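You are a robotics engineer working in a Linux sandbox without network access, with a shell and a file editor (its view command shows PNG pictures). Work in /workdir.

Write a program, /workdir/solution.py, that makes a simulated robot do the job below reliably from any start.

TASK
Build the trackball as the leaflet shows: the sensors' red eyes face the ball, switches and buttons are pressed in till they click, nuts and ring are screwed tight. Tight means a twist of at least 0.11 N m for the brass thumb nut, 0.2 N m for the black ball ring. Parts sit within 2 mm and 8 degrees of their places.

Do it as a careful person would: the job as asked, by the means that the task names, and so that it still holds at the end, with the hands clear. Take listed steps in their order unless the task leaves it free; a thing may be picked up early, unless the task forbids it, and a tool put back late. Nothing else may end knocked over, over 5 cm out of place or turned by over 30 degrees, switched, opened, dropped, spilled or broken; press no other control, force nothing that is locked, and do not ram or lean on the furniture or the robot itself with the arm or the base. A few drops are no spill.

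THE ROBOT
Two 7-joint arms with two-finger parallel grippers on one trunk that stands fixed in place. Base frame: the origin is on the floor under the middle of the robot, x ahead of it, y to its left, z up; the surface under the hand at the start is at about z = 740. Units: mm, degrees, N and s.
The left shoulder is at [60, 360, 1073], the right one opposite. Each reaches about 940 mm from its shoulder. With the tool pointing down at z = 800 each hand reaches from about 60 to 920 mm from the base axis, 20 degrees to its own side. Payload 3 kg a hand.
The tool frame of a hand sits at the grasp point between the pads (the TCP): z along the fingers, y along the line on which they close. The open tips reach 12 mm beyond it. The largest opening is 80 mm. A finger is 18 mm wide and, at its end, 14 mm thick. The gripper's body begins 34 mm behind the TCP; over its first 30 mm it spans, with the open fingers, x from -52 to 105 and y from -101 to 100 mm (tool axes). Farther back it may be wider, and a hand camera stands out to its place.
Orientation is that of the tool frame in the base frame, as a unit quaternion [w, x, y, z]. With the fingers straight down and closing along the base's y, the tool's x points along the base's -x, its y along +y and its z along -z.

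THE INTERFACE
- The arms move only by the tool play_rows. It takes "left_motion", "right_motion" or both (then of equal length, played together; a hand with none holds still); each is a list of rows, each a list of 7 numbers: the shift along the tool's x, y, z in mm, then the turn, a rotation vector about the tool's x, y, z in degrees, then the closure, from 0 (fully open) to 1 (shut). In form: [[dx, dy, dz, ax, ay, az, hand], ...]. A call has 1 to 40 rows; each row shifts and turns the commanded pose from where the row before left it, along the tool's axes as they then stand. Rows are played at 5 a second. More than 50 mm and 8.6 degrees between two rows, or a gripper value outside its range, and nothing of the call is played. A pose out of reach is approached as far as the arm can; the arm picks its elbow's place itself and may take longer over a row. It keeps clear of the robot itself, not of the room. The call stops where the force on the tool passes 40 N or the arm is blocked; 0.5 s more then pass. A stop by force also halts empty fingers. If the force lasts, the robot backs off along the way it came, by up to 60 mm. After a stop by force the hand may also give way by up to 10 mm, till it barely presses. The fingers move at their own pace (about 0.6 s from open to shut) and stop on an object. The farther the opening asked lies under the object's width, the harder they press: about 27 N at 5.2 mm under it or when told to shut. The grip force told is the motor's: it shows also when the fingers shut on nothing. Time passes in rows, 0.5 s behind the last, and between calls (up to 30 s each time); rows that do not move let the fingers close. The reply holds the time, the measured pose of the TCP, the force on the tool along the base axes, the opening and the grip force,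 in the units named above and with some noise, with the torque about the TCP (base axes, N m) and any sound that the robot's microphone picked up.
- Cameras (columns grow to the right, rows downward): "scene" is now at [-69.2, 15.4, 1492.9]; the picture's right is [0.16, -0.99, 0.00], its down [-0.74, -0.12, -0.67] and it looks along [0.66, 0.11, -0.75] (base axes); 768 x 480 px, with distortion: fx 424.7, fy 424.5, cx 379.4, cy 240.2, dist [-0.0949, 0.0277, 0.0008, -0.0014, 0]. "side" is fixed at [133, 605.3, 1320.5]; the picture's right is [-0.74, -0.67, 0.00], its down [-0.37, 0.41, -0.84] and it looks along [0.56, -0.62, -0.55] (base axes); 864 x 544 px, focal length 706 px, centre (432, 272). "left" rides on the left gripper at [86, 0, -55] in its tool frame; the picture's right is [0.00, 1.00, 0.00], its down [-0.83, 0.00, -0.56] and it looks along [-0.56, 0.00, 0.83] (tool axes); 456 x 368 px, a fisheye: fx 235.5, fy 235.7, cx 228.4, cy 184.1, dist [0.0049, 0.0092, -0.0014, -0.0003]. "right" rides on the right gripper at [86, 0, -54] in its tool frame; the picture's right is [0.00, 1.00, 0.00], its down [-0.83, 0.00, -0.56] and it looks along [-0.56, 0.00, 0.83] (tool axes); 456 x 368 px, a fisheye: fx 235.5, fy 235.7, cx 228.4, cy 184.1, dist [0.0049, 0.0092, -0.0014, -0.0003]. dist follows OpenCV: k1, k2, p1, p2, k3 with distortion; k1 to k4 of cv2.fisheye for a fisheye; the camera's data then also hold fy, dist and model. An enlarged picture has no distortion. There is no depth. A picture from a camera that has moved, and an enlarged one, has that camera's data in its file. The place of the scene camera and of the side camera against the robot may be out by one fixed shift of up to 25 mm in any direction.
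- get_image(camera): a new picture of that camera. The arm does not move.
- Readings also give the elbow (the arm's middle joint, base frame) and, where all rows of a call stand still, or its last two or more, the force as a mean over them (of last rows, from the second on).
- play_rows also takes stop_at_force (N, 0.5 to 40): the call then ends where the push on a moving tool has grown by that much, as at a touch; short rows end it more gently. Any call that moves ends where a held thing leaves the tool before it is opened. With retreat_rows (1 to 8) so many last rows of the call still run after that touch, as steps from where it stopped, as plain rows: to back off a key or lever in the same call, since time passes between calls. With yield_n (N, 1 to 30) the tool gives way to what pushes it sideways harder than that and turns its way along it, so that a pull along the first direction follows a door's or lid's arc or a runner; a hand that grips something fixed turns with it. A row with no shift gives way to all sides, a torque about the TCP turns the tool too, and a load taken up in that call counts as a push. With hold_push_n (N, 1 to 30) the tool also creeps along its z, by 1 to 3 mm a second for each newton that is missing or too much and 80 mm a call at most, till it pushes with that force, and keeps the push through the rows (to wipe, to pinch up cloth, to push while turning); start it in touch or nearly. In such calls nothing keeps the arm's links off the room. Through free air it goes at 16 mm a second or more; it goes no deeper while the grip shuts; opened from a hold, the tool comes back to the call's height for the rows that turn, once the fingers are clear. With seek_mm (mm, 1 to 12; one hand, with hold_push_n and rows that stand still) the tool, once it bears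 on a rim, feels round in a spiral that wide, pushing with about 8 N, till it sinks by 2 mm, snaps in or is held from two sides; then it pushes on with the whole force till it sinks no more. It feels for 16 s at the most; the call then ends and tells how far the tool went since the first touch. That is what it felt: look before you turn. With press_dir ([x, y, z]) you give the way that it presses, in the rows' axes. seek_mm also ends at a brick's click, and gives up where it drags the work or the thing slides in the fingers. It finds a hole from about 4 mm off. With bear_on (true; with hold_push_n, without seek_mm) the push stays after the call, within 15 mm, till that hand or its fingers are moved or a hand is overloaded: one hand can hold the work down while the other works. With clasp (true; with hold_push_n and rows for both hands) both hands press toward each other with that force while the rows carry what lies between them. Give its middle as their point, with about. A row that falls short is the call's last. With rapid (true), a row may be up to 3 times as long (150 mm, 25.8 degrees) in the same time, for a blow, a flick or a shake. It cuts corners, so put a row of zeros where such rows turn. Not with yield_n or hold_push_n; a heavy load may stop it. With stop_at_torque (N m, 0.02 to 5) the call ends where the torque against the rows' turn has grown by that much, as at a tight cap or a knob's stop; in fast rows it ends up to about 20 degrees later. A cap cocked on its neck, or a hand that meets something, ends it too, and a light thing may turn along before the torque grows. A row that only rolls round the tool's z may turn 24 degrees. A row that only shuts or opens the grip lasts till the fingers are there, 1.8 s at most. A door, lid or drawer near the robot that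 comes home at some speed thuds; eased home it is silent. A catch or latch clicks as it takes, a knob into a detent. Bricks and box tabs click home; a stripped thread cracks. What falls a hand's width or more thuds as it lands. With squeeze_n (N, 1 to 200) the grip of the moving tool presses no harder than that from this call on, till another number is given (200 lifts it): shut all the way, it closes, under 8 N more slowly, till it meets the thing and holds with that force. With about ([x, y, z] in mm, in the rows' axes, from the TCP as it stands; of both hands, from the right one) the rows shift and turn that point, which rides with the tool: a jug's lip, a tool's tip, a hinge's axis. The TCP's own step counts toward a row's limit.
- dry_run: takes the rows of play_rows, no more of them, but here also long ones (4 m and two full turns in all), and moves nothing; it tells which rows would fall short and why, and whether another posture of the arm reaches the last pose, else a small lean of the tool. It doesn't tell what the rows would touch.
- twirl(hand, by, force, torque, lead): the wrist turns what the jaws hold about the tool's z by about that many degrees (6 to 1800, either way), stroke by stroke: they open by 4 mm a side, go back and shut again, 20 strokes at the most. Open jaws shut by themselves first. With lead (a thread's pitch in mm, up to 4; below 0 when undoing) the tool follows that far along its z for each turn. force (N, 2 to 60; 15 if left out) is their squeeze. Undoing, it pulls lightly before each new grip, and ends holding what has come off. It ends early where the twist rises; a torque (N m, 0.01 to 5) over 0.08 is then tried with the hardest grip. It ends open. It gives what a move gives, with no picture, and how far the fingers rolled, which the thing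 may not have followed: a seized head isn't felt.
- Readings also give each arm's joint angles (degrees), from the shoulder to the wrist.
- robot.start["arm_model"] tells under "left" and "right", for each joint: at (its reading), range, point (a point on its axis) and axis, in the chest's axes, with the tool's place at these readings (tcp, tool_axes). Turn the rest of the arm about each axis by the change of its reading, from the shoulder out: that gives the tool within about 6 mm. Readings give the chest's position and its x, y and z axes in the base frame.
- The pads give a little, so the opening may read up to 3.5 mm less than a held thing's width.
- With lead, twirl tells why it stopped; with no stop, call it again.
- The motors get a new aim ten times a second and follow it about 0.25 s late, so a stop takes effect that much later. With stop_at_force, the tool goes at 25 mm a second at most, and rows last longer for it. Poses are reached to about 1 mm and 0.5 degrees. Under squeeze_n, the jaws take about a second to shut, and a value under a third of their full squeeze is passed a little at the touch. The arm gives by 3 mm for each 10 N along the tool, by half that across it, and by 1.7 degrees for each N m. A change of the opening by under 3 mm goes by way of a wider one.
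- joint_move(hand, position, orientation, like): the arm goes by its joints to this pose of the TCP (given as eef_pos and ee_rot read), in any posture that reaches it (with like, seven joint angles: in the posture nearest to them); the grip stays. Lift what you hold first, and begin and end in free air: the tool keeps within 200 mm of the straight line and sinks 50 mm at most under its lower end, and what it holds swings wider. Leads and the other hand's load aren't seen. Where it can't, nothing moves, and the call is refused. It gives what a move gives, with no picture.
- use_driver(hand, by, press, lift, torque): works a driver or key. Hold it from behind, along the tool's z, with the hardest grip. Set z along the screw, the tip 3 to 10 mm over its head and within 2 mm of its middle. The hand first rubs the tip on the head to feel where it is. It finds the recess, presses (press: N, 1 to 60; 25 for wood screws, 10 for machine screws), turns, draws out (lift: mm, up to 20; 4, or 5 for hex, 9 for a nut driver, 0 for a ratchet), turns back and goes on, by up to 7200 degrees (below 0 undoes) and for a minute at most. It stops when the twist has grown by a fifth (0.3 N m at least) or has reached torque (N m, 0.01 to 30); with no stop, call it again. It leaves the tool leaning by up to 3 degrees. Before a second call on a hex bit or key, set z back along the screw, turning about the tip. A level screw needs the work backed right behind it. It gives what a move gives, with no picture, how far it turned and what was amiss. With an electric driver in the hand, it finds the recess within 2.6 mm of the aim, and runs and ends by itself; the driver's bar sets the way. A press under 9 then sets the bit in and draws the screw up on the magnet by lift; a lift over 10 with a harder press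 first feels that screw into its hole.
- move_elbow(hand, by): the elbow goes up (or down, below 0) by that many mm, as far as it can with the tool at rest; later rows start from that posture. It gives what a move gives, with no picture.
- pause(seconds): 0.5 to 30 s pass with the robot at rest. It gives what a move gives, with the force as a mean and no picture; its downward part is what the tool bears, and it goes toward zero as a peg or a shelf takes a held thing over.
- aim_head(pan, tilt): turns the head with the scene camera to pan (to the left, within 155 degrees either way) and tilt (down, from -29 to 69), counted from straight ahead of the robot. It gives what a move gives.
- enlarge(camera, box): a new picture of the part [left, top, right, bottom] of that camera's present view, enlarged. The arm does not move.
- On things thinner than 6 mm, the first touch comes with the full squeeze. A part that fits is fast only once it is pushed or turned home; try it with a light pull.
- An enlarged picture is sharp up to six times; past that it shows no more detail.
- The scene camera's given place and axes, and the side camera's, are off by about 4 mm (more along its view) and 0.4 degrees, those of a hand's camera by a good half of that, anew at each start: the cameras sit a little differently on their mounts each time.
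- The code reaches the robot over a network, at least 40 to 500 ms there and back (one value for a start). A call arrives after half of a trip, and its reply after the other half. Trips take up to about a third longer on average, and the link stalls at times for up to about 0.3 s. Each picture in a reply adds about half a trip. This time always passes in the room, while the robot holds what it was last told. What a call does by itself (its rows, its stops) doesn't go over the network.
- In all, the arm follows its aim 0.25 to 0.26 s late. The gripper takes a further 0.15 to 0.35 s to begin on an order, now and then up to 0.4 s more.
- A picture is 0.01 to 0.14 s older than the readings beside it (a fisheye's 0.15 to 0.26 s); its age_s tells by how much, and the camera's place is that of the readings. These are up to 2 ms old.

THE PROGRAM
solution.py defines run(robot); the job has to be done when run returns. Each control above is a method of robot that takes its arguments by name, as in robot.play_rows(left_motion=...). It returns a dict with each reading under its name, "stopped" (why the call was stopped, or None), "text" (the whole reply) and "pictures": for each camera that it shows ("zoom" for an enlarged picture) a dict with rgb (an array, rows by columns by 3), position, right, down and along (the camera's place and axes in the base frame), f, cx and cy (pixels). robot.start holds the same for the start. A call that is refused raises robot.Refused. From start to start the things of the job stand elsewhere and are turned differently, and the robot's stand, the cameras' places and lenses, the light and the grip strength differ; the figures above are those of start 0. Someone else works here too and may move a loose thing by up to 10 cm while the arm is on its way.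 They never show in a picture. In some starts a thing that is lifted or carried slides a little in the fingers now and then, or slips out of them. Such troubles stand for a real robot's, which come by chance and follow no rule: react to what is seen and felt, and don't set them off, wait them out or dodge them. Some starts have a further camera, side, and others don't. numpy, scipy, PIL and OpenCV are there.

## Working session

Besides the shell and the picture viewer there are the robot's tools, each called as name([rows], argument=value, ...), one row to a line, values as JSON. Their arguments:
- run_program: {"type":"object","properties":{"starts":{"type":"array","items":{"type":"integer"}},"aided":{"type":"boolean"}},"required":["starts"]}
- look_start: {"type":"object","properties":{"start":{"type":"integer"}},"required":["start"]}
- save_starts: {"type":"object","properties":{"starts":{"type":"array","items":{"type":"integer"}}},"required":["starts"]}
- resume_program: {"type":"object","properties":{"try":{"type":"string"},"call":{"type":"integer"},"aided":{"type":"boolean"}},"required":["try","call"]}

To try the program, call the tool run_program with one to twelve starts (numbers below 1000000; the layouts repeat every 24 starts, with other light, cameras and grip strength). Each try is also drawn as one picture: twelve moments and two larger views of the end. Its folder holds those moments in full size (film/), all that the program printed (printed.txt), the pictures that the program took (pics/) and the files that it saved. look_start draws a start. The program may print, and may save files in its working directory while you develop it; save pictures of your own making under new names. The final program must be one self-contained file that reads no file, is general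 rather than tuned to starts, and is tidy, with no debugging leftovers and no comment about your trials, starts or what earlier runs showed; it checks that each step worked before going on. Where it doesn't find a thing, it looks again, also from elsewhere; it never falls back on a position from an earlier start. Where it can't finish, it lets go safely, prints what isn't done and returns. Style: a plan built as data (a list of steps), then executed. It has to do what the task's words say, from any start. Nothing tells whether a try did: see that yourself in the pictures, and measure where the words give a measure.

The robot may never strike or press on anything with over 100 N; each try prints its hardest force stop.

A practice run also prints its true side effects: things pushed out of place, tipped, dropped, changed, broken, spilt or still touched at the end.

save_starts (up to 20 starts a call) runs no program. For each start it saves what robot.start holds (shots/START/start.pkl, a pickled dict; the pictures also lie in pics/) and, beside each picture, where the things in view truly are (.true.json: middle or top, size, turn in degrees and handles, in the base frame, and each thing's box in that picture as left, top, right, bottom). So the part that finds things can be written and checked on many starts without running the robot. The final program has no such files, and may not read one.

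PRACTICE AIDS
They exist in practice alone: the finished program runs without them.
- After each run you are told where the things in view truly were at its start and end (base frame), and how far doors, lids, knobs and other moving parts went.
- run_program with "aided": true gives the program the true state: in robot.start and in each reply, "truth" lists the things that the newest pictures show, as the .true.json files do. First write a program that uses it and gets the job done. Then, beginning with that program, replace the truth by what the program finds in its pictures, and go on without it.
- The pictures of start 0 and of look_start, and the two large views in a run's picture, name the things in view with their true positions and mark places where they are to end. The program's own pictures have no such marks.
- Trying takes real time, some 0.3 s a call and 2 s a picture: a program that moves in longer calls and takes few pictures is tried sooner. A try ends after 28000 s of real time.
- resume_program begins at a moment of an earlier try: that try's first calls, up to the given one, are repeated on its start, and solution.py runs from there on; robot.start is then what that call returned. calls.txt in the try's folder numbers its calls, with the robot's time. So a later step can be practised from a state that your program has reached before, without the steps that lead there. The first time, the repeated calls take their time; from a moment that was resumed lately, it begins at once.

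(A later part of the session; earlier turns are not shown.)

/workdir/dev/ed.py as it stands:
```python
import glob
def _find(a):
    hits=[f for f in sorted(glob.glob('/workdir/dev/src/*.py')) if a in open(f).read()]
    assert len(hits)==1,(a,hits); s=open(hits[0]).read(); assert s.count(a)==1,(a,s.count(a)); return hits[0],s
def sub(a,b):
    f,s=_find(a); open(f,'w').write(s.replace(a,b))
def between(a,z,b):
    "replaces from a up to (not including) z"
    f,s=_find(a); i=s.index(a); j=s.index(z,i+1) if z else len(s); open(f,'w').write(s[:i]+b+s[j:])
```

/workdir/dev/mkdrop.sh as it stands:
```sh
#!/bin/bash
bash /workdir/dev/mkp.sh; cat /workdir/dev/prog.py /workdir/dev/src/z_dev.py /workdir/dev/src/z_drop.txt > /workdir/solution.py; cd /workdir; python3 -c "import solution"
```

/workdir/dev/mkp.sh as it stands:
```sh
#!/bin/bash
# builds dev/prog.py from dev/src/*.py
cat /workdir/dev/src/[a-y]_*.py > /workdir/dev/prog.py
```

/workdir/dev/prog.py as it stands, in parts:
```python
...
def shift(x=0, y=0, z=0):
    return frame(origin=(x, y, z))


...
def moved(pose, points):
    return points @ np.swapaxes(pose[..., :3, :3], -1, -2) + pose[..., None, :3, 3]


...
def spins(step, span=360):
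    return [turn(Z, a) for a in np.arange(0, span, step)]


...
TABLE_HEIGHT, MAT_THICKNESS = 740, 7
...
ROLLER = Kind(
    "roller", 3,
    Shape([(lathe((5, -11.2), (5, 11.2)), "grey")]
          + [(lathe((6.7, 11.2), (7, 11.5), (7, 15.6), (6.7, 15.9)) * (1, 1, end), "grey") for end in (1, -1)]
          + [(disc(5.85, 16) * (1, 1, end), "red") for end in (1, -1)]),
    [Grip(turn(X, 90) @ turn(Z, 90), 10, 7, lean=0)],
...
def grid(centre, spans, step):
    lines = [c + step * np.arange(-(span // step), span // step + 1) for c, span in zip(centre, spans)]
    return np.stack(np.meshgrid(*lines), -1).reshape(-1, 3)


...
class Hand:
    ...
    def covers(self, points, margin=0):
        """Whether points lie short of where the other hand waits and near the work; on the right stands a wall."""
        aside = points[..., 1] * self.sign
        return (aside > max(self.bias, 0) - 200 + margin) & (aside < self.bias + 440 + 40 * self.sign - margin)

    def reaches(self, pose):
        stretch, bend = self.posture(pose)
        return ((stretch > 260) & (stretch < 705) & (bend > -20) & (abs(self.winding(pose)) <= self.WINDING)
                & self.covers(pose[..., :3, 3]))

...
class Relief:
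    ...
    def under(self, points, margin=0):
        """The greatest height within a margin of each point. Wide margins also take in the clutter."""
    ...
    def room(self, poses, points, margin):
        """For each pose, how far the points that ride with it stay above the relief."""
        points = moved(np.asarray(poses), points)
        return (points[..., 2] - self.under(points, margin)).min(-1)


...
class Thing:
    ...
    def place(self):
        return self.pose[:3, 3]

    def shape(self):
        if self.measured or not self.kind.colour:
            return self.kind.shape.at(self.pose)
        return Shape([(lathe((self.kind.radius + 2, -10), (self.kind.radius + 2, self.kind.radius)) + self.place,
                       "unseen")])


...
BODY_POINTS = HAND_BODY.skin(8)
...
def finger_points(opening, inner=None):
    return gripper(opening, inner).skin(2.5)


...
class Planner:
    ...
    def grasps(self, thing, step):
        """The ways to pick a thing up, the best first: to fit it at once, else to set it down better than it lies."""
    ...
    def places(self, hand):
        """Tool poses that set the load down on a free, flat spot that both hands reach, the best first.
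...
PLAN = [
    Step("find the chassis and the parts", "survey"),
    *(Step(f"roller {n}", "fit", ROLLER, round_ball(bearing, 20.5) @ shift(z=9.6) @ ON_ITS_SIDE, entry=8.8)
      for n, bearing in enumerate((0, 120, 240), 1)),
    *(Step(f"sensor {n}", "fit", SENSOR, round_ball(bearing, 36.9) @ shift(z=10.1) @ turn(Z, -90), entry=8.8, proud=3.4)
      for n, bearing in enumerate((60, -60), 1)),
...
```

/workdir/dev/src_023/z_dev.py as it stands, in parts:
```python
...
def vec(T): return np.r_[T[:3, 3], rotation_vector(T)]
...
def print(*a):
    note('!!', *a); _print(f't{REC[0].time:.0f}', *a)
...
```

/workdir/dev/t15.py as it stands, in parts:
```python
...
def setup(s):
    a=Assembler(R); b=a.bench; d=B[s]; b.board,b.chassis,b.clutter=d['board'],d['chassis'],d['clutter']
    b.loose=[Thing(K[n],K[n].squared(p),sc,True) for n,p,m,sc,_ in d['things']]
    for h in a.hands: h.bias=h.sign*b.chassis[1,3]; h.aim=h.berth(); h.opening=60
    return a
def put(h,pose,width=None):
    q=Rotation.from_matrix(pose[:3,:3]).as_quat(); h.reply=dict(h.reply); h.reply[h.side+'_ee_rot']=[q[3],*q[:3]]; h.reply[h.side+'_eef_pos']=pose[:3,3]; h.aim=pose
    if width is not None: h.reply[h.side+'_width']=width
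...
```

```bash
cd /workdir/dev; sed -n 30,60p t15.py; python3 t15.py 5 | head -5 | cut -c1-250; grep 'grasp\|put down\|!!' ../runs/023_start53/trace.txt | head -8 | cut -c1-170;  grep 'grasp\|put down\|!!' ../runs/022_start29/trace.txt | head -8 | cut -c1-170; ls ../runs | grep -E 'start(5|29|53)$'
```

```text
                if p is None: line+=' NO SEATING'
                else: line+=f' seat w{h.winding(p):.0f} yaw{tool_yaw(p):.0f} room{b.relief().room([p],finger_points(round(g.width+step.slack),round(g.width)),0)[0]:.1f}/{b.relief().room([p],finger_points(round(g.width+step.slack),round(g.width)),2)[0]:.1f}'; put(h,shift(z=50)@p,g.width+6); h.load=None; break
            t0=time.time(); pl=P.places(h); dt=time.time()-t0
            if not pl: line+=' NO PLACE'; b.loose.append(th); break
            put(h,pl[0]); th.pose=th.kind.squared(pl[0]@h.hold); b.loose.append(th); h.load=None
            line+=f' -> {th.place.round()} tool{tool_tilt(pl[0]):.0f} part{th.kind.tilt(th.pose):.0f} {dt:.1f}s'
            # settle
            up=min([*th.kind.rests],key=lambda u:angle(th.pose[:3,:3]@u,Z)); th.pose=about(th.place,swing(th.pose[:3,:3]@up,Z))@th.pose; th.pose[2,3]+=b.relief(th).under(th.place)-moved(th.pose,th.kind.shape.points)[:,2].min()
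        if th in b.loose: b.loose.remove(th)
        b.seated[step]=step.seat; print(line)
        for o in a.hands:
            if o is not h: put(o,o.berth())
if __name__=='__main__':
    for s in map(int,sys.argv[1:]): main(s)
== start 5 [631.16 -78.37 759.41]
roller 1     [664.  38. 759.] tilt 0 | l c126 tilt15 w-17 op26 - 0.4s NO PLACE
roller 2     [616.  38. 759.] tilt 0 | l c122 tilt15 w-15 op26 - 0.3s NO PLACE
roller 3     [566.  40. 759.] tilt 0 | l c7 tilt0 w-12 op26 D 0.3s seat w53 yaw-30 room5.0/5.0
sensor 1     [805. -47. 757.] tilt 1 | l c144 tilt31 w47 op18 - 0.8s -> [455. -54. 750.] tool30 part0 0.2s | l c2 tilt0 w46 op34 D 1.4s seat w138 yaw60 room5.3/2.6
[18 t27]   grasp left c13 [664.53  37.97 765.57] tilt0 wind-17 w10 op26 direct True
[43 t60]   grasp left c21 [616.2   37.91 765.62] tilt0 wind-15 w10 op26 direct True
[54 t79] !! roller 2: injected drop
[72 t110]   grasp left c13 [614.53  38.31 766.06] tilt0 wind-15 w10 op26 direct True
[95 t144]   grasp left c15 [568.14  37.9  766.03] tilt0 wind-13 w10 op26 direct True
[107 t164] !! roller 3: injected drop
[130 t207]   grasp right c36 [591.22  -2.46 760.79] tilt0 wind-128 w10 op16 direct True
[157 t250]   grasp right c136 [802.61 -46.14 768.14] tilt30 wind-95 w8 op24 direct False
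[18 t26]   grasp left c7 [664.39  38.14 765.82] tilt0 wind-17 w10 op26 direct True
[41 t57]   grasp left c9 [616.37  38.32 766.06] tilt0 wind-15 w10 op26 direct True
[64 t94]   grasp left c15 [568.38  38.05 766.15] tilt0 wind-13 w10 op26 direct True
[93 t148]   grasp right c138 [802.85 -45.94 767.6 ] tilt30 wind85 w8 op24 direct False
[105 t170]   put down [457.94 -53.47 750.29]
[110 t178]   grasp right c126 [ 805.1  -150.31  767.66] tilt25 wind-39 w18 op28 direct False
[123 t203]   put down [ 456.48 -130.57  750.5 ]
[129 t214]   grasp right c3 [457.78 -53.63 766.16] tilt1 wind128 w18 op34 direct True
016_start5
020_start5
021_start5
022_start29
023_start53
```

```bash
cd /workdir/dev; cat > t49.py <<'E'
from t15 import *
a=setup(5); b=a.bench; P=a.planner; step=PLAN[1]
th=min([t for t in b.loose if t.kind is ROLLER],key=lambda t:-t.place[0]); g=P.grasps(th,step)[0]; h=g.hand
put(h,g.pose,g.width-1); b.loose.remove(th); h.load=th; h.hold=inv(g.pose)@th.pose; h.opening=0
print(vec(b.board), h.hold)
rest=P.rest(ROLLER,h.hold,h.width); print(rest, P.rest(ROLLER,h.hold,g.width))
print(len(P.places(h)))
E
python3 t49.py
```

```text
[729.89  40.75 747.01   0.     0.     0.3 ] [[-0.   -0.   -1.   -0.01]
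 [ 0.97  0.26 -0.   -0.69]
 [ 0.26 -0.97  0.    9.58]
 [ 0.    0.    0.    1.  ]]
[[-1.    0.    0.   -0.01]
 [ 0.    1.    0.    0.69]
 [-0.    0.   -1.   16.58]
 [ 0.    0.    0.    1.  ]] [[-1.    0.    0.   -0.01]
 [ 0.    1.    0.    0.69]
 [-0.    0.   -1.   16.58]
 [ 0.    0.    0.    1.  ]]
0
```

```bash
cd /workdir/dev; cat >> t49.py <<'E'
kind,relief,hand=ROLLER,b.relief(),h
spots = moved(b.board, grid((-150, -118, 0), (175, 250, 0), 25))
spots[:, 2] = relief.under(spots)
for other in a.hands:
    spots = spots[(norm((spots - other.shoulder)[:, :2], axis=1) < 775) & other.covers(spots, 25)]
crowding = sum((relief.under(spots, int(kind.radius + margin)) - spots[:, 2]).clip(0, 25) for margin in (20, 45))
off_mat = spots[:, 2] < TABLE_HEIGHT + 1    # where grey parts are hard to see
charge = crowding + 0.04 * norm(spots - hand.aim[:3, 3], axis=1) + 40 * off_mat * (not kind.colour)
best = [i for i in np.argsort(charge) if spots[i, 2] < TABLE_HEIGHT + MAT_THICKNESS + 1][:20]
print(np.c_[spots[best],crowding[best],charge[best]])
poses = np.array([shift(*spots[i]) @ spin @ rest for i in best for spin in spins(15)])
footprint, ground = moved(poses @ hand.hold, kind.shape.points), np.repeat(spots[best, 2], 24)[:, None]
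flat = (relief.under(footprint, 6) < ground + 0.5).all(1) & (relief.under(footprint) > ground - 0.5).all(1)
for m in (flat, hand.reaches(poses), relief.room(poses, BODY_POINTS, 6) > 3, relief.room(poses, finger_points(round(hand.width + 12)), 4) > 0): print(m.reshape(-1,24).sum(1))
E
python3 t49.py
```

```text
[729.89  40.75 747.01   0.     0.     0.3 ] [[-0.   -0.   -1.   -0.01]
 [ 0.97  0.26 -0.   -0.69]
 [ 0.26 -0.97  0.    9.58]
 [ 0.    0.    0.    1.  ]]
[[-1.    0.    0.   -0.01]
 [ 0.    1.    0.    0.69]
 [-0.    0.   -1.   16.58]
 [ 0.    0.    0.    1.  ]] [[-1.    0.    0.   -0.01]
 [ 0.    1.    0.    0.69]
 [-0.    0.   -1.   16.58]
 [ 0.    0.    0.    1.  ]]
0
[[679.85  47.48 747.01  35.6   36.75]
 [679.99  22.48 747.01  35.6   36.86]
 [679.72  72.48 747.01  35.6   37.35]
 [654.86  47.35 747.01  37.16  38.12]
 [629.86  47.22 747.01  37.34  38.93]
 [654.72  72.35 747.01  38.3   39.93]
 [604.86  47.08 747.01  37.48  39.96]
 [629.72  72.21 747.01  38.48  40.55]
 [579.86  46.95 747.01  37.63  41.05]
 [579.99  21.95 747.01  37.63  41.09]
 [604.72  72.08 747.01  38.48  41.29]
 [579.72  71.95 747.01  37.62  41.3 ]
 [629.99  22.22 747.01  39.77  41.44]
 [554.86  46.82 747.01  37.62  42.02]
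 [554.99  21.82 747.01  37.63  42.05]
 [554.72  71.82 747.01  37.62  42.22]
 [529.86  46.68 747.01  37.62  43.  ]
 [529.99  21.68 747.01  37.62  43.03]
 [529.72  71.68 747.01  37.62  43.16]
 [530.26 -28.32 747.01  37.4   43.38]]
[0 2 8 0 0 2 0 6 0 0 4 6 0 0 0 4 2 2 2 2]
[20 20 20 20 20 20 20 20 20 20 20 20 20 20 20 20 20 20 20 20]
[24 24 24 24 24 24 24 24 24 24 24 24 24 24 24 24 24 24 24 24]
[ 0  3 10  0  0  4  0  2  0  1  4  0  0  0  0  4 14 14 18 12]
```

```bash
cd /workdir/dev; python3 - <<'E'
from ed import *
between('''        off_mat = spots[:, 2]''','''        poses = np.array([shift(*spots[i])''','''        charge = crowding + 0.04 * norm(spots - hand.aim[:3, 3], axis=1)
        table, mat = ([i for i in np.argsort(charge) if abs(spots[i, 2] - TABLE_HEIGHT - step) < 1][:25]
                      for step in (0, MAT_THICKNESS))
        charge[table] += 0 if kind.colour else 50    # grey and white parts are hard to see on the bare table
        best = table + mat
''')
E
bash mkp.sh; python3 t15.py 2 5 | grep -e '->\|NO ' | cut -c1-250; bash mkdrop.sh
```

```text
switch 2     [762. 184. 755.] tilt 1 | l c107 tilt1 w85 op36 - 1.0s -> [457. 170. 748.] tool0 part0 0.5s | l c14 tilt0 w-4 op26 D 1.5s seat w-10 yaw-90 room3.0/3.0
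thumb nut 1  [490.  -9. 749.] tilt 90 | l c167 tilt30 w75 op34 - 0.6s -> [433. -30. 750.] tool48 part12 0.5s | l c0 tilt0 w76 op34 D 1.0s seat w139 yaw60 room13.1/12.6
roller 1     [664.  38. 759.] tilt 0 | l c126 tilt15 w-17 op26 - 0.3s -> [605.  -3. 754.] tool0 part0 0.6s | l c1 tilt0 w-11 op26 D 0.3s seat w-10 yaw-90 room5.0/5.0
roller 2     [616.  38. 759.] tilt 0 | l c123 tilt15 w-15 op26 - 0.3s -> [605.  -3. 754.] tool0 part0 0.5s | l c1 tilt0 w-11 op26 D 0.3s seat w-69 yaw-150 room5.0/5.0
sensor 1     [805. -47. 757.] tilt 1 | l c144 tilt31 w47 op18 - 0.9s -> [455. -54. 750.] tool30 part0 0.6s | l c2 tilt0 w46 op34 D 1.4s seat w138 yaw60 room5.3/2.6
sensor 2     [ 806. -150.  757.] tilt 0 | r c131 tilt24 w-38 op34 - 0.9s -> [ 456. -129.  750.] tool24 part0 0.6s | r c0 tilt0 w-135 op34 D 1.3s seat w-127 yaw-60 room5.3/2.6
```

run_program(starts=[48,49,50,51,52,53,54,55,56,57,58,59], aided=true)

```text
start 48: the program ran to its end; ended at 1491 s after 792 calls; force stops 0; side effects: none; picture: runs/024_start48/film.png
truly, at the start (base frame, mm): steel roller middle [568.0, 138.0, 759.0], turned -90.0 degrees; steel roller middle [616.0, 138.0, 759.0], turned -90.0 degrees; steel roller middle [664.0, 138.0, 759.0], turned -90.0 degrees; blue sensor middle [745.0, -107.0, 757.0], turned -140.0 degrees; blue sensor middle [644.0, -209.0, 757.0], turned 175.0 degrees; grey scroll wheel middle [732.0, 138.0, 763.0], turned -90.0 degrees; trackball cover middle [603.0, -110.0, 762.0], turned 89.0 degrees; yellow ball middle [791.0, 195.0, 769.0], turned -137.0 degrees; teal click switch middle [495.0, 189.0, 749.0], turned -169.0 degrees; teal click switch middle [704.0, 339.0, 749.0], turned 129.0 degrees; brass thumb nut middle [566.0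, 180.0, 756.0], turned 80.0 degrees; brass thumb nut middle [593.0, -210.0, 756.0], turned -56.0 degrees; brass thumb nut middle [741.0, -11.0, 756.0], turned 1.0 degrees; black ball ring middle [760.0, -166.0, 752.0], turned -90.0 degrees; red button middle [397.0, 170.0, 749.0], turned -17.0 degrees; red button middle [498.0, 286.0, 749.0], turned -108.0 degrees
truly, at the end (base frame, mm): steel roller middle [646.0, 2.0, 769.0], turned -30.0 degrees; steel roller middle [646.0, 39.0, 769.0], turned -150.0 degrees; steel roller middle [678.0, 20.0, 769.0], turned -90.0 degrees; blue sensor middle [676.0, 52.0, 769.0], turned -30.0 degrees; blue sensor middle [676.0, -12.0, 769.0], turned -150.0 degrees; grey scroll wheel middle [597.0, 21.0, 776.0], turned -92.0 degrees; trackball cover middle [631.0, 20.0, 774.0], turned -90.0 degrees; yellow ball middle [657.0, 20.0, 786.0], turned -154.0 degrees; teal click switch middle [597.0, 51.0, 768.0], turned 90.0 degrees; teal click switch middle [597.0, -9.0, 768.0], turned -91.0 degrees; brass thumb nut middle [564.0, 21.0, 794.0], turned -173.0 degrees; brass thumb nut middle [697.0, -18.0, 794.0], turned -138.0 degrees; brass thumb nut middle [697.0, 58.0, 794.0], turned 94.0 degrees; black ball ring middle [657.0, 20.0, 790.0], turned -104.0 degrees; red button middle [597.0, -10.0, 786.0], turned 29.0 degrees; red button middle [597.0, 50.0, 786.0], turned -113.0 degrees
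t335 switch 1: injected drop
t425 switch 2: injected drop
t771 thumb nut 2: injected drop
t1233 button 1: the right hand was stopped: stopped in row 5 (right hand): the held thing left the tool; the commanded pose is now the measured one
t1282 button 1: injected drop
t1416 button 2: no loose button is to be seen
t1491 The trackball is built.

start 49: the program ran to its end; ended at 1995 s after 1032 calls; force stops 0; side effects: none; picture: runs/024_start49/film.png
truly, at the start (base frame, mm): steel roller middle [568.0, 138.0, 759.0], turned -90.0 degrees; steel roller middle [616.0, 138.0, 759.0], turned -90.0 degrees; steel roller middle [664.0, 138.0, 759.0], turned -90.0 degrees; blue sensor middle [493.0, 69.0, 750.0], turned 81.0 degrees; blue sensor middle [779.0, 61.0, 757.0], turned 30.0 degrees; grey scroll wheel middle [732.0, 138.0, 763.0], turned -90.0 degrees; trackball cover middle [518.0, -115.0, 761.0], turned -105.0 degrees; yellow ball middle [776.0, 258.0, 769.0], turned 177.0 degrees; teal click switch middle [697.0, 320.0, 749.0], turned 110.0 degrees; teal click switch middle [664.0, 262.0, 755.0], turned -68.0 degrees; brass thumb nut middle [775.0, 173.0, 756.0], turned -154.0 degrees; brass thumb nut middle [730.0, 178.0, 756.0], turned -88.0 degrees; brass thumb nut middle [610.0, -216.0, 756.0], turned 129.0 degrees; black ball ring middle [680.0, -190.0, 752.0], turned -87.0 degrees; red button middle [495.0, 362.0, 749.0], turned -139.0 degrees; red button middle [508.0, 22.0, 754.0], turned 42.0 degrees
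truly, at the end (base frame, mm): steel roller middle [654.0, 37.0, 769.0], turned -152.0 degrees; steel roller middle [653.0, 1.0, 769.0], turned 148.0 degrees; steel roller middle [685.0, 18.0, 769.0], turned -92.0 degrees; blue sensor middle [684.0, 50.0, 769.0], turned -32.0 degrees; blue sensor middle [681.0, -14.0, 769.0], turned -153.0 degrees; grey scroll wheel middle [605.0, 21.0, 776.0], turned -93.0 degrees; trackball cover middle [638.0, 19.0, 774.0], turned -92.0 degrees; yellow ball middle [664.0, 19.0, 786.0], turned 159.0 degrees; teal click switch middle [603.0, -9.0, 768.0], turned 89.0 degrees; teal click switch middle [605.0, 51.0, 768.0], turned -92.0 degrees; brass thumb nut middle [706.0, 55.0, 794.0], turned 117.0 degrees; brass thumb nut middle [571.0, 22.0, 794.0], turned 7.0 degrees; brass thumb nut middle [703.0, -21.0, 794.0], turned 117.0 degrees; black ball ring middle [664.0, 18.0, 790.0], turned 10.0 degrees; red button middle [603.0, -10.0, 786.0], turned 143.0 degrees; red button middle [605.0, 50.0, 786.0], turned 12.0 degrees
t91 roller 2: injected drop
t358 sensor 2: injected drop
t411 sensor 2: the left hand was stopped: stopped in row 7 (left hand): the held thing left the tool; the commanded pose is now the measured one
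t522 scroll wheel: injected drop
t623 switch 1: injected drop
t756 switch 2: injected drop
t841 cover: injected drop
t942 thumb nut 1: injected drop
t1147 thumb nut 2: the nut is no longer where it was
t1202 thumb nut 2: injected drop
t1429 thumb nut 3: injected drop
t1477 thumb nut 3: the right hand was stopped: stopped in row 13 (right hand): the held thing left the tool; the commanded pose is now the measured one
t1710 ball: injected drop
t1995 The trackball is built.

start 50: the program ran to its end; ended at 1958 s after 1030 calls; force stops 0; side effects: none; picture: runs/024_start50/film.png
truly, at the start (base frame, mm): steel roller middle [568.0, 138.0, 759.0], turned -90.0 degrees; steel roller middle [616.0, 138.0, 759.0], turned -90.0 degrees; steel roller middle [664.0, 138.0, 759.0], turned -90.0 degrees; blue sensor middle [634.0, -71.0, 757.0], turned -127.0 degrees; blue sensor middle [617.0, -170.0, 757.0], turned -15.0 degrees; grey scroll wheel middle [732.0, 138.0, 763.0], turned -90.0 degrees; trackball cover middle [524.0, -144.0, 762.0], turned -180.0 degrees; yellow ball middle [702.0, 278.0, 769.0], turned 68.0 degrees; teal click switch middle [762.0, 184.0, 755.0], turned -64.0 degrees; teal click switch middle [662.0, 188.0, 755.0], turned 93.0 degrees; brass thumb nut middle [785.0, -165.0, 756.0], turned 31.0 degrees; brass thumb nut middle [743.0, -223.0, 756.0], turned 102.0 degrees; brass thumb nut middle [490.0, -9.0, 749.0], turned 79.0 degrees; black ball ring middle [717.0, -109.0, 752.0], turned -48.0 degrees; red button middle [576.0, 328.0, 749.0], turned 27.0 degrees; red button middle [758.0, 18.0, 756.0], turned -42.0 degrees
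truly, at the end (base frame, mm): steel roller middle [647.0, 0.0, 769.0], turned 152.0 degrees; steel roller middle [646.0, 36.0, 769.0], turned -148.0 degrees; steel roller middle [677.0, 19.0, 769.0], turned -88.0 degrees; blue sensor middle [674.0, 51.0, 769.0], turned -28.0 degrees; blue sensor middle [676.0, -13.0, 769.0], turned -148.0 degrees; grey scroll wheel middle [597.0, 17.0, 776.0], turned -88.0 degrees; trackball cover middle [630.0, 18.0, 774.0], turned -88.0 degrees; yellow ball middle [656.0, 18.0, 786.0], turned 54.0 degrees; teal click switch middle [597.0, -14.0, 768.0], turned -89.0 degrees; teal click switch middle [596.0, 46.0, 768.0], turned -89.0 degrees; brass thumb nut middle [695.0, 57.0, 794.0], turned -147.0 degrees; brass thumb nut middle [697.0, -19.0, 794.0], turned -38.0 degrees; brass thumb nut middle [563.0, 15.0, 794.0], turned 156.0 degrees; black ball ring middle [656.0, 19.0, 790.0], turned 1.0 degrees; red button middle [596.0, 47.0, 786.0], turned -3.0 degrees; red button middle [700.0, 10.0, 799.0], turned 85.0 degrees
t294 switch 1: injected drop
t336 switch 1: the fingers shut to 0.0 mm on the switch
t519 switch 2: the switch is no longer where it was
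t1234 ball: injected drop
t1410 button 1: injected drop
t1449 button 1: the left hand fell short of its aim
t1534 button 2: no loose button is to be seen
t1577 button 2: the fingers shut to 0.0 mm on the button
t1637 button 2: no loose button is to be seen
t1690 button 2: there is no room to grip the button
t1747 button 2: no loose button is to be seen
t1781 button 2: no loose button is to be seen
t1844 button 2: no loose button is to be seen
t1909 button 2: no loose button is to be seen
t1952 button 2: no loose button is to be seen
t1958 Not done: button 2, look over the trackball

start 51: the program ran to its end; ended at 1436 s after 830 calls; force stops 0; side effects: none; picture: runs/024_start51/film.png
truly, at the start (base frame, mm): steel roller middle [568.0, 38.0, 759.0], turned -90.0 degrees; steel roller middle [616.0, 38.0, 759.0], turned -90.0 degrees; steel roller middle [664.0, 38.0, 759.0], turned -90.0 degrees; blue sensor middle [500.0, 23.0, 749.0], turned 2.0 degrees; blue sensor middle [695.0, 62.0, 757.0], turned 70.0 degrees; grey scroll wheel middle [732.0, 38.0, 763.0], turned -90.0 degrees; trackball cover middle [618.0, -230.0, 762.0], turned -90.0 degrees; yellow ball middle [497.0, 140.0, 762.0], turned -113.0 degrees; teal click switch middle [477.0, 29.0, 749.0], turned -73.0 degrees; teal click switch middle [731.0, 90.0, 755.0], turned 47.0 degrees; brass thumb nut middle [799.0, -53.0, 756.0], turned 38.0 degrees; brass thumb nut middle [608.0, -328.0, 756.0], turned 140.0 degrees; brass thumb nut middle [799.0, -119.0, 756.0], turned -92.0 degrees; black ball ring middle [768.0, -293.0, 752.0], turned -124.0 degrees; red button middle [538.0, 217.0, 749.0], turned 138.0 degrees; red button middle [635.0, 255.0, 749.0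], turned -53.0 degrees
truly, at the end (base frame, mm): steel roller middle [647.0, -96.0, 769.0], turned -30.0 degrees; steel roller middle [647.0, -59.0, 769.0], turned -150.0 degrees; steel roller middle [679.0, -77.0, 769.0], turned -90.0 degrees; blue sensor middle [676.0, -109.0, 769.0], turned -150.0 degrees; blue sensor middle [676.0, -45.0, 769.0], turned -30.0 degrees; grey scroll wheel middle [598.0, -78.0, 776.0], turned -90.0 degrees; trackball cover middle [631.0, -77.0, 774.0], turned -90.0 degrees; yellow ball middle [658.0, -77.0, 786.0], turned -127.0 degrees; teal click switch middle [598.0, -48.0, 768.0], turned -90.0 degrees; teal click switch middle [598.0, -108.0, 768.0], turned -90.0 degrees; brass thumb nut middle [565.0, -78.0, 794.0], turned 74.0 degrees; brass thumb nut middle [698.0, -115.0, 794.0], turned 9.0 degrees; brass thumb nut middle [698.0, -39.0, 794.0], turned 88.0 degrees; black ball ring middle [657.0, -77.0, 790.0], turned -147.0 degrees; red button middle [597.0, -47.0, 786.0], turned 121.0 degrees; red button middle [597.0, -107.0, 786.0], turned -144.0 degrees
t67 roller 1: injected drop
t285 sensor 1: the left hand was stopped: stopped in row 10 (left hand): the held thing left the tool; the commanded pose is now the measured one
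t594 cover: injected drop
t1324 button 1: injected drop
t1436 The trackball is built.

start 52: the program ran to its end; ended at 2359 s after 1414 calls; force stops 0; side effects: none; picture: runs/024_start52/film.png
truly, at the start (base frame, mm): steel roller middle [568.0, 138.0, 759.0], turned -90.0 degrees; steel roller middle [616.0, 138.0, 759.0], turned -90.0 degrees; steel roller middle [664.0, 138.0, 759.0], turned -90.0 degrees; blue sensor middle [497.0, 141.0, 750.0], turned 6.0 degrees; blue sensor middle [724.0, -96.0, 757.0], turned -88.0 degrees; grey scroll wheel middle [732.0, 138.0, 763.0], turned -90.0 degrees; trackball cover middle [529.0, -142.0, 762.0], turned -29.0 degrees; yellow ball middle [491.0, 270.0, 762.0], turned -131.0 degrees; teal click switch middle [674.0, 180.0, 755.0], turned -143.0 degrees; teal click switch middle [701.0, 356.0, 749.0], turned 149.0 degrees; brass thumb nut middle [694.0, -201.0, 756.0], turned -12.0 degrees; brass thumb nut middle [783.0, 25.0, 756.0], turned 162.0 degrees; brass thumb nut middle [644.0, -87.0, 756.0], turned 38.0 degrees; black ball ring middle [774.0, -201.0, 752.0], turned -80.0 degrees; red button middle [511.0, 71.0, 752.0], turned 109.0 degrees; red button middle [783.0, 231.0, 756.0], turned -138.0 degrees
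truly, at the end (base frame, mm): steel roller middle [649.0, 38.0, 769.0], turned -150.0 degrees; steel roller middle [555.0, 171.0, 754.0], turned 14.0 degrees; steel roller middle [679.0, 20.0, 769.0], turned -90.0 degrees; blue sensor middle [497.0, 141.0, 750.0], turned 6.0 degrees; blue sensor middle [724.0, -96.0, 757.0], turned -88.0 degrees; grey scroll wheel middle [732.0, 138.0, 763.0], turned -90.0 degrees; trackball cover middle [529.0, -142.0, 762.0], turned -29.0 degrees; yellow ball middle [491.0, 270.0, 762.0], turned -131.0 degrees; teal click switch middle [674.0, 180.0, 755.0], turned -143.0 degrees; teal click switch middle [701.0, 356.0, 749.0], turned 149.0 degrees; brass thumb nut middle [694.0, -201.0, 756.0], turned -12.0 degrees; brass thumb nut middle [783.0, 25.0, 756.0], turned 162.0 degrees; brass thumb nut middle [644.0, -87.0, 756.0], turned 38.0 degrees; black ball ring middle [774.0, -201.0, 752.0], turned -79.0 degrees; red button middle [511.0, 71.0, 752.0], turned 109.0 degrees; red button middle [783.0, 231.0, 756.0], turned -138.0 degrees
t84 roller 2: injected drop
t400 roller 3: the roller can't be brought into a grip that fits
t646 roller 3: the roller can't be brought into a grip that fits
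t883 roller 3: the roller can't be brought into a grip that fits
t1126 roller 3: the roller can't be brought into a grip that fits
t1372 roller 3: the roller can't be brought into a grip that fits
t1612 roller 3: the roller can't be brought into a grip that fits
t1864 roller 3: the roller can't be brought into a grip that fits
t2112 roller 3: the roller can't be brought into a grip that fits
t2354 roller 3: the roller can't be brought into a grip that fits
t2359 Not done: roller 3, sensor 1, sensor 2, scroll wheel, switch 1, switch 2, look over the inside, cover, thumb nut 1, thumb nut 2, thumb nut 3, ball, ball ring, button 1, button 2, look over the trackball

start 53: the program ran to its end; ended at 2167 s after 1107 calls; force stops 0; side effects: none; picture: runs/024_start53/film.png
truly, at the start (base frame, mm): steel roller middle [568.0, 38.0, 759.0], turned -90.0 degrees; steel roller middle [616.0, 38.0, 759.0], turned -90.0 degrees; steel roller middle [664.0, 38.0, 759.0], turned -90.0 degrees; blue sensor middle [806.0, -150.0, 757.0], turned -68.0 degrees; blue sensor middle [804.0, -47.0, 757.0], turned 153.0 degrees; grey scroll wheel middle [732.0, 38.0, 763.0], turned -90.0 degrees; trackball cover middle [528.0, -266.0, 762.0], turned 113.0 degrees; yellow ball middle [506.0, 210.0, 762.0], turned 85.0 degrees; teal click switch middle [450.0, 93.0, 749.0], turned -65.0 degrees; teal click switch middle [660.0, 233.0, 749.0], turned -139.0 degrees; brass thumb nut middle [740.0, -120.0, 756.0], turned 2.0 degrees; brass thumb nut middle [735.0, -152.0, 756.0], turned -84.0 degrees; brass thumb nut middle [766.0, -20.0, 756.0], turned -177.0 degrees; black ball ring middle [747.0, -253.0, 752.0], turned -90.0 degrees; red button middle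 [660.0, 125.0, 758.0], turned -90.0 degrees; red button middle [653.0, 181.0, 758.0], turned 49.0 degrees
truly, at the end (base frame, mm): steel roller middle [646.0, -94.0, 769.0], turned 150.0 degrees; steel roller middle [646.0, -58.0, 769.0], turned -150.0 degrees; steel roller middle [678.0, -76.0, 769.0], turned -90.0 degrees; blue sensor middle [676.0, -108.0, 769.0], turned -150.0 degrees; blue sensor middle [675.0, -45.0, 769.0], turned -30.0 degrees; grey scroll wheel middle [597.0, -77.0, 776.0], turned -91.0 degrees; trackball cover middle [630.0, -76.0, 774.0], turned -89.0 degrees; yellow ball middle [657.0, -76.0, 786.0], turned 70.0 degrees; teal click switch middle [597.0, -47.0, 768.0], turned -90.0 degrees; teal click switch middle [597.0, -107.0, 768.0], turned -90.0 degrees; brass thumb nut middle [564.0, -77.0, 794.0], turned -71.0 degrees; brass thumb nut middle [696.0, -38.0, 794.0], turned 134.0 degrees; brass thumb nut middle [697.0, -114.0, 794.0], turned 37.0 degrees; black ball ring middle [656.0, -76.0, 790.0], turned -108.0 degrees; red button middle [596.0, -46.0, 786.0], turned -97.0 degrees; red button middle [597.0, -106.0, 786.0], turned 32.0 degrees
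t86 roller 2: injected drop
t172 roller 3: injected drop
t456 scroll wheel: injected drop
t554 switch 1: injected drop
t773 thumb nut 1: the hand met something 11 mm above the nut
t832 thumb nut 1: injected drop
t1616 thumb nut 3: the nut can't be brought into a grip that fits
t2167 The trackball is built.

start 54: the program ran to its end; ended at 1907 s after 881 calls; force stops 0; side effects: none; picture: runs/024_start54/film.png
truly, at the start (base frame, mm): steel roller middle [568.0, 38.0, 759.0], turned -90.0 degrees; steel roller middle [616.0, 38.0, 759.0], turned -90.0 degrees; steel roller middle [664.0, 38.0, 759.0], turned -90.0 degrees; blue sensor middle [749.0, 173.0, 757.0], turned -22.0 degrees; blue sensor middle [525.0, 25.0, 757.0], turned -113.0 degrees; grey scroll wheel middle [732.0, 38.0, 763.0], turned -90.0 degrees; trackball cover middle [591.0, -212.0, 762.0], turned 87.0 degrees; yellow ball middle [550.0, 115.0, 769.0], turned -62.0 degrees; teal click switch middle [548.0, 176.0, 755.0], turned -107.0 degrees; teal click switch middle [748.0, -8.0, 755.0], turned -165.0 degrees; brass thumb nut middle [799.0, 85.0, 756.0], turned 21.0 degrees; brass thumb nut middle [805.0, -95.0, 756.0], turned 93.0 degrees; brass thumb nut middle [497.0, -91.0, 749.0], turned 141.0 degrees; black ball ring middle [765.0, -295.0, 752.0], turned 164.0 degrees; red button middle [788.0, 131.0, 756.0], turned 14.0 degrees; red button middle [700.0, 219.0, 749.0], turned -90.0 degrees
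truly, at the end (base frame, mm): steel roller middle [652.0, -99.0, 769.0], turned -31.0 degrees; steel roller middle [653.0, -63.0, 769.0], turned -151.0 degrees; steel roller middle [684.0, -82.0, 769.0], turned -91.0 degrees; blue sensor middle [681.0, -114.0, 769.0], turned -151.0 degrees; blue sensor middle [683.0, -50.0, 769.0], turned -31.0 degrees; grey scroll wheel middle [603.0, -81.0, 776.0], turned -92.0 degrees; trackball cover middle [637.0, -82.0, 774.0], turned -91.0 degrees; yellow ball middle [663.0, -81.0, 786.0], turned -78.0 degrees; teal click switch middle [603.0, -110.0, 768.0], turned 88.0 degrees; teal click switch middle [604.0, -50.0, 768.0], turned -92.0 degrees; brass thumb nut middle [703.0, -120.0, 794.0], turned -71.0 degrees; brass thumb nut middle [704.0, -44.0, 794.0], turned -159.0 degrees; brass thumb nut middle [570.0, -80.0, 794.0], turned -13.0 degrees; black ball ring middle [663.0, -82.0, 790.0], turned 172.0 degrees; red button middle [604.0, -51.0, 786.0], turned 54.0 degrees; red button middle [603.0, -111.0, 786.0], turned -133.0 degrees
t99 roller 2: injected drop
t239 sensor 1: injected drop
t988 thumb nut 2: the chassis is not where it was
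t1422 ball ring: injected drop
t1642 button 2: injected drop
t1826 button 2: no loose button is to be seen
t1906 The trackball is built.

start 55: the program ran to its end; ended at 2174 s after 1013 calls; force stops 0; side effects: none; picture: runs/024_start55/film.png
truly, at the start (base frame, mm): steel roller middle [568.0, 238.0, 759.0], turned -90.0 degrees; steel roller middle [616.0, 238.0, 759.0], turned -90.0 degrees; steel roller middle [664.0, 238.0, 759.0], turned -90.0 degrees; blue sensor middle [744.0, -135.0, 757.0], turned 177.0 degrees; blue sensor middle [650.0, 198.0, 757.0], turned 81.0 degrees; grey scroll wheel middle [732.0, 238.0, 763.0], turned -90.0 degrees; trackball cover middle [568.0, -7.0, 762.0], turned 87.0 degrees; yellow ball middle [501.0, 423.0, 762.0], turned -48.0 degrees; teal click switch middle [751.0, 163.0, 755.0], turned -45.0 degrees; teal click switch middle [500.0, 156.0, 749.0], turned 142.0 degrees; brass thumb nut middle [728.0, 42.0, 756.0], turned 131.0 degrees; brass thumb nut middle [738.0, 80.0, 756.0], turned -126.0 degrees; brass thumb nut middle [656.0, -121.0, 756.0], turned -124.0 degrees; black ball ring middle [760.0, -66.0, 752.0], turned -90.0 degrees; red button middle [505.0, 297.0, 749.0], turned 59.0 degrees; red button middle [501.0, 219.0, 754.0], turned 88.0 degrees
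truly, at the end (base frame, mm): steel roller middle [644.0, 136.0, 769.0], turned -147.0 degrees; steel roller middle [676.0, 120.0, 769.0], turned -87.0 degrees; steel roller middle [645.0, 100.0, 769.0], turned -27.0 degrees; blue sensor middle [675.0, 88.0, 769.0], turned -147.0 degrees; blue sensor middle [672.0, 151.0, 769.0], turned -27.0 degrees; grey scroll wheel middle [596.0, 116.0, 776.0], turned -87.0 degrees; trackball cover middle [629.0, 117.0, 774.0], turned -87.0 degrees; yellow ball middle [655.0, 119.0, 786.0], turned -75.0 degrees; teal click switch middle [597.0, 86.0, 768.0], turned -88.0 degrees; teal click switch middle [594.0, 146.0, 768.0], turned 92.0 degrees; brass thumb nut middle [693.0, 158.0, 794.0], turned -2.0 degrees; brass thumb nut middle [562.0, 114.0, 794.0], turned -31.0 degrees; brass thumb nut middle [697.0, 82.0, 794.0], turned 109.0 degrees; black ball ring middle [655.0, 119.0, 790.0], turned -94.0 degrees; red button middle [594.0, 145.0, 786.0], turned 52.0 degrees; red button middle [597.0, 85.0, 786.0], turned 17.0 degrees
t61 roller 1: injected drop
t140 roller 1: the fingers shut to 19.7 mm on the roller
t591 switch 2: injected drop
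t648 switch 2: the fingers shut to 0.0 mm on the switch
t880 thumb nut 1: injected drop
t1113 thumb nut 2: injected drop
t1300 thumb nut 2: the chassis is not where it was
t1393 thumb nut 2: the chassis is not where it was
t1542 thumb nut 3: injected drop
t2174 The trackball is built.

start 56: the program ran to its end; ended at 2270 s after 1335 calls; force stops 0; side effects: none; picture: runs/024_start56/film.png
truly, at the start (base frame, mm): steel roller middle [568.0, 38.0, 759.0], turned -90.0 degrees; steel roller middle [616.0, 38.0, 759.0], turned -90.0 degrees; steel roller middle [664.0, 38.0, 759.0], turned -90.0 degrees; blue sensor middle [502.0, -131.0, 744.0], turned 62.0 degrees; blue sensor middle [707.0, -180.0, 757.0], turned 68.0 degrees; grey scroll wheel middle [732.0, 38.0, 763.0], turned -90.0 degrees; trackball cover middle [545.0, -231.0, 762.0], turned 84.0 degrees; yellow ball middle [660.0, 198.0, 773.0], turned -95.0 degrees; teal click switch middle [530.0, -98.0, 755.0], turned -45.0 degrees; teal click switch middle [470.0, -24.0, 749.0], turned -119.0 degrees; brass thumb nut middle [737.0, -117.0, 756.0], turned 76.0 degrees; brass thumb nut middle [764.0, -190.0, 756.0], turned -90.0 degrees; brass thumb nut middle [777.0, -102.0, 756.0], turned -4.0 degrees; black ball ring middle [760.0, -266.0, 752.0], turned -90.0 degrees; red button middle [511.0, 176.0, 752.0], turned 176.0 degrees; red button middle [745.0, 176.0, 756.0], turned -179.0 degrees
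truly, at the end (base frame, mm): steel roller middle [555.0, 69.0, 754.0], turned 15.0 degrees; steel roller middle [648.0, -62.0, 769.0], turned -150.0 degrees; steel roller middle [678.0, -80.0, 769.0], turned -90.0 degrees; blue sensor middle [502.0, -131.0, 744.0], turned 62.0 degrees; blue sensor middle [707.0, -180.0, 757.0], turned 68.0 degrees; grey scroll wheel middle [732.0, 38.0, 763.0], turned -90.0 degrees; trackball cover middle [545.0, -231.0, 762.0], turned 84.0 degrees; yellow ball middle [660.0, 198.0, 773.0], turned -95.0 degrees; teal click switch middle [530.0, -98.0, 755.0], turned -45.0 degrees; teal click switch middle [470.0, -24.0, 749.0], turned -119.0 degrees; brass thumb nut middle [737.0, -117.0, 756.0], turned 76.0 degrees; brass thumb nut middle [764.0, -190.0, 756.0], turned -90.0 degrees; brass thumb nut middle [777.0, -102.0, 756.0], turned -4.0 degrees; black ball ring middle [760.0, -266.0, 752.0], turned -90.0 degrees; red button middle [511.0, 176.0, 752.0], turned 176.0 degrees; red button middle [745.0, 176.0, 756.0], turned -179.0 degrees
t138 roller 3: injected drop
t394 roller 3: the roller can't be brought into a grip that fits
t650 roller 3: the roller can't be brought into a grip that fits
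t916 roller 3: the roller can't be brought into a grip that fits
t1184 roller 3: the roller can't be brought into a grip that fits
t1450 roller 3: the roller can't be brought into a grip that fits
t1716 roller 3: the roller can't be brought into a grip that fits
t1989 roller 3: the roller can't be brought into a grip that fits
t2264 roller 3: the roller can't be brought into a grip that fits
t2270 Not done: roller 3, sensor 1, sensor 2, scroll wheel, switch 1, switch 2, look over the inside, cover, thumb nut 1, thumb nut 2, thumb nut 3, ball, ball ring, button 1, button 2, look over the trackball

start 57: the program ran to its end; ended at 203 s after 136 calls; force stops 8, the hardest at 40 N; side effects: tb sensor1 is still touched; tb cover is still touched; picture: runs/024_start57/film.png
truly, at the start (base frame, mm): steel roller middle [618.0, 238.0, 759.0], turned -90.0 degrees; steel roller middle [666.0, 238.0, 759.0], turned -90.0 degrees; steel roller middle [714.0, 238.0, 759.0], turned -90.0 degrees; blue sensor middle [585.0, 274.0, 757.0], turned -126.0 degrees; blue sensor middle [784.0, 18.0, 757.0], turned -57.0 degrees; grey scroll wheel middle [782.0, 238.0, 763.0], turned -90.0 degrees; trackball cover middle [668.0, -30.0, 762.0], turned -90.0 degrees; yellow ball middle [649.0, 366.0, 769.0], turned -37.0 degrees; teal click switch middle [434.0, 311.0, 749.0], turned -93.0 degrees; teal click switch middle [749.0, 473.0, 749.0], turned 20.0 degrees; brass thumb nut middle [609.0, -114.0, 756.0], turned 38.0 degrees; brass thumb nut middle [688.0, -116.0, 756.0], turned -111.0 degrees; brass thumb nut middle [834.0, 99.0, 756.0], turned -63.0 degrees; black ball ring middle [800.0, -76.0, 752.0], turned -122.0 degrees; red button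 middle [809.0, 381.0, 757.0], turned -135.0 degrees; red button middle [555.0, 119.0, 753.0], turned 85.0 degrees
truly, at the end (base frame, mm): steel roller middle [699.0, 103.0, 769.0], turned 150.0 degrees; steel roller middle [698.0, 138.0, 769.0], turned -150.0 degrees; steel roller middle [729.0, 121.0, 769.0], turned -90.0 degrees; blue sensor middle [585.0, 274.0, 757.0], turned -126.0 degrees; blue sensor middle [708.0, -1.0, 787.0], turned -32.0 degrees; grey scroll wheel middle [782.0, 238.0, 763.0], turned -90.0 degrees; trackball cover middle [649.0, -6.0, 762.0], turned -86.0 degrees; yellow ball middle [649.0, 366.0, 769.0], turned -37.0 degrees; teal click switch middle [434.0, 311.0, 749.0], turned -93.0 degrees; teal click switch middle [749.0, 473.0, 749.0], turned 20.0 degrees; brass thumb nut middle [609.0, -114.0, 756.0], turned 38.0 degrees; brass thumb nut middle [688.0, -116.0, 756.0], turned -111.0 degrees; brass thumb nut middle [834.0, 99.0, 756.0], turned -63.0 degrees; black ball ring middle [800.0, -76.0, 752.0], turned -122.0 degrees; red button middle [809.0, 381.0, 756.0], turned -135.0 degrees; red button middle [555.0, 119.0, 753.0], turned 85.0 degrees
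t168 sensor 1: the left hand was stopped: stopped in row 3 (left hand): the force on the tool passed its limit at 40 N (the readings are from after the stop); the commanded pose is now the measured one
t172 sensor 1: the left hand fell short of its aim
t177 sensor 1: the left hand was stopped: stopped in row 4 (left hand): the force on the tool passed its limit at 40 N (the readings are from after the stop); the commanded pose is now the measured one
t180 sensor 1: the left hand was stopped: stopped in row 4 (left hand): the force on the tool passed its limit at 40 N (the readings are from after the stop); the commanded pose is now the measured one
t183 sensor 1: the left hand was stopped: stopped in row 4 (left hand): the force on the tool passed its limit at 40 N (the readings are from after the stop); the commanded pose is now the measured one
t187 sensor 1: the left hand was stopped: stopped in row 4 (left hand): the force on the tool passed its limit at 40 N (the readings are from after the stop); the commanded pose is now the measured one
t190 sensor 1: the left hand was stopped: stopped in row 4 (left hand): the force on the tool passed its limit at 40 N (the readings are from after the stop); the commanded pose is now the measured one
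t194 sensor 1: the left hand was stopped: stopped in row 4 (left hand): the force on the tool passed its limit at 40 N (the readings are from after the stop); the commanded pose is now the measured one
t199 sensor 1: the left hand fell short of its aim
t203 clearing the left hand: the left hand was stopped: stopped in row 4 (left hand): the force on the tool passed its limit at 40 N (the readings are from after the stop); the commanded pose is now the measured one
t203 Not done: sensor 1, sensor 2, scroll wheel, switch 1, switch 2, look over the inside, cover, thumb nut 1, thumb nut 2, thumb nut 3, ball, ball ring, button 1, button 2, look over the trackball

start 58: the program ran to its end; ended at 1282 s after 744 calls; force stops 0; side effects: none; picture: runs/024_start58/film.png
truly, at the start (base frame, mm): steel roller middle [568.0, 38.0, 759.0], turned -90.0 degrees; steel roller middle [616.0, 38.0, 759.0], turned -90.0 degrees; steel roller middle [664.0, 38.0, 759.0], turned -90.0 degrees; blue sensor middle [796.0, -43.0, 757.0], turned -39.0 degrees; blue sensor middle [792.0, -334.0, 757.0], turned -109.0 degrees; grey scroll wheel middle [732.0, 38.0, 763.0], turned -90.0 degrees; trackball cover middle [618.0, -230.0, 762.0], turned -90.0 degrees; yellow ball middle [504.0, 27.0, 762.0], turned -106.0 degrees; teal click switch middle [751.0, 170.0, 755.0], turned -138.0 degrees; teal click switch middle [513.0, 215.0, 749.0], turned -115.0 degrees; brass thumb nut middle [496.0, -101.0, 749.0], turned -63.0 degrees; brass thumb nut middle [592.0, -7.0, 756.0], turned 91.0 degrees; brass thumb nut middle [789.0, -192.0, 756.0], turned 9.0 degrees; black ball ring middle [780.0, -265.0, 752.0], turned -7.0 degrees; red button middle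 [432.0, 60.0, 749.0], turned -110.0 degrees; red button middle [506.0, 107.0, 749.0], turned 109.0 degrees
truly, at the end (base frame, mm): steel roller middle [651.0, -95.0, 769.0], turned 150.0 degrees; steel roller middle [651.0, -59.0, 769.0], turned -150.0 degrees; steel roller middle [682.0, -78.0, 769.0], turned -90.0 degrees; blue sensor middle [680.0, -45.0, 769.0], turned -30.0 degrees; blue sensor middle [679.0, -109.0, 769.0], turned -151.0 degrees; grey scroll wheel middle [601.0, -77.0, 776.0], turned -91.0 degrees; trackball cover middle [635.0, -76.0, 774.0], turned -90.0 degrees; yellow ball middle [661.0, -77.0, 786.0], turned -121.0 degrees; teal click switch middle [601.0, -47.0, 768.0], turned -91.0 degrees; teal click switch middle [601.0, -107.0, 768.0], turned 89.0 degrees; brass thumb nut middle [568.0, -77.0, 794.0], turned 57.0 degrees; brass thumb nut middle [702.0, -40.0, 794.0], turned -166.0 degrees; brass thumb nut middle [701.0, -116.0, 794.0], turned -155.0 degrees; black ball ring middle [661.0, -77.0, 790.0], turned -3.0 degrees; red button middle [601.0, -106.0, 786.0], turned -105.0 degrees; red button middle [602.0, -46.0, 786.0], turned 161.0 degrees
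t50 roller 1: injected drop
t1134 button 2: injected drop
t1282 The trackball is built.

start 59: the program ran to its end; ended at 3117 s after 1715 calls; force stops 0; side effects: none; picture: runs/024_start59/film.png
truly, at the start (base frame, mm): steel roller middle [568.0, 38.0, 759.0], turned -90.0 degrees; steel roller middle [616.0, 38.0, 759.0], turned -90.0 degrees; steel roller middle [664.0, 38.0, 759.0], turned -90.0 degrees; blue sensor middle [804.0, -159.0, 757.0], turned 81.0 degrees; blue sensor middle [608.0, -7.0, 757.0], turned 72.0 degrees; grey scroll wheel middle [732.0, 38.0, 763.0], turned -90.0 degrees; trackball cover middle [539.0, -246.0, 762.0], turned -133.0 degrees; yellow ball middle [491.0, 79.0, 762.0], turned -138.0 degrees; teal click switch middle [512.0, -129.0, 752.0], turned -22.0 degrees; teal click switch middle [679.0, -165.0, 755.0], turned 22.0 degrees; brass thumb nut middle [751.0, -99.0, 756.0], turned 83.0 degrees; brass thumb nut middle [703.0, -230.0, 756.0], turned -156.0 degrees; brass thumb nut middle [508.0, -58.0, 749.0], turned 91.0 degrees; black ball ring middle [740.0, -293.0, 752.0], turned 87.0 degrees; red button middle [596.0, 241.0, 749.0], turned 52.0 degrees; red button middle [644.0, 217.0, 749.0], turned -91.0 degrees
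truly, at the end (base frame, mm): steel roller middle [648.0, -97.0, 769.0], turned 149.0 degrees; steel roller middle [648.0, -61.0, 769.0], turned -151.0 degrees; steel roller middle [680.0, -80.0, 769.0], turned -91.0 degrees; blue sensor middle [676.0, -111.0, 769.0], turned -151.0 degrees; blue sensor middle [678.0, -47.0, 769.0], turned -31.0 degrees; grey scroll wheel middle [599.0, -78.0, 776.0], turned -91.0 degrees; trackball cover middle [632.0, -79.0, 774.0], turned -91.0 degrees; yellow ball middle [659.0, -79.0, 786.0], turned -101.0 degrees; teal click switch middle [598.0, -108.0, 768.0], turned 89.0 degrees; teal click switch middle [599.0, -48.0, 768.0], turned 88.0 degrees; brass thumb nut middle [699.0, -42.0, 794.0], turned -63.0 degrees; brass thumb nut middle [698.0, -118.0, 794.0], turned 62.0 degrees; brass thumb nut middle [566.0, -78.0, 794.0], turned -73.0 degrees; black ball ring middle [658.0, -79.0, 790.0], turned 90.0 degrees; red button middle [598.0, -108.0, 786.0], turned -30.0 degrees; red button middle [599.0, -48.0, 786.0], turned -101.0 degrees
t125 roller 3: injected drop
t390 roller 3: the roller can't be brought into a grip that fits
t630 roller 3: the roller can't be brought into a grip that fits
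t879 roller 3: the roller can't be brought into a grip that fits
t1123 roller 3: the roller can't be brought into a grip that fits
t1363 roller 3: the roller can't be brought into a grip that fits
t1606 roller 3: the roller can't be brought into a grip that fits
t1710 roller 3: no loose roller is to be seen
t1892 sensor 2: injected drop
t1988 scroll wheel: injected drop
t2766 ball: injected drop
t2859 ball ring: injected drop
t2997 button 1: injected drop
t3117 The trackball is built.
```

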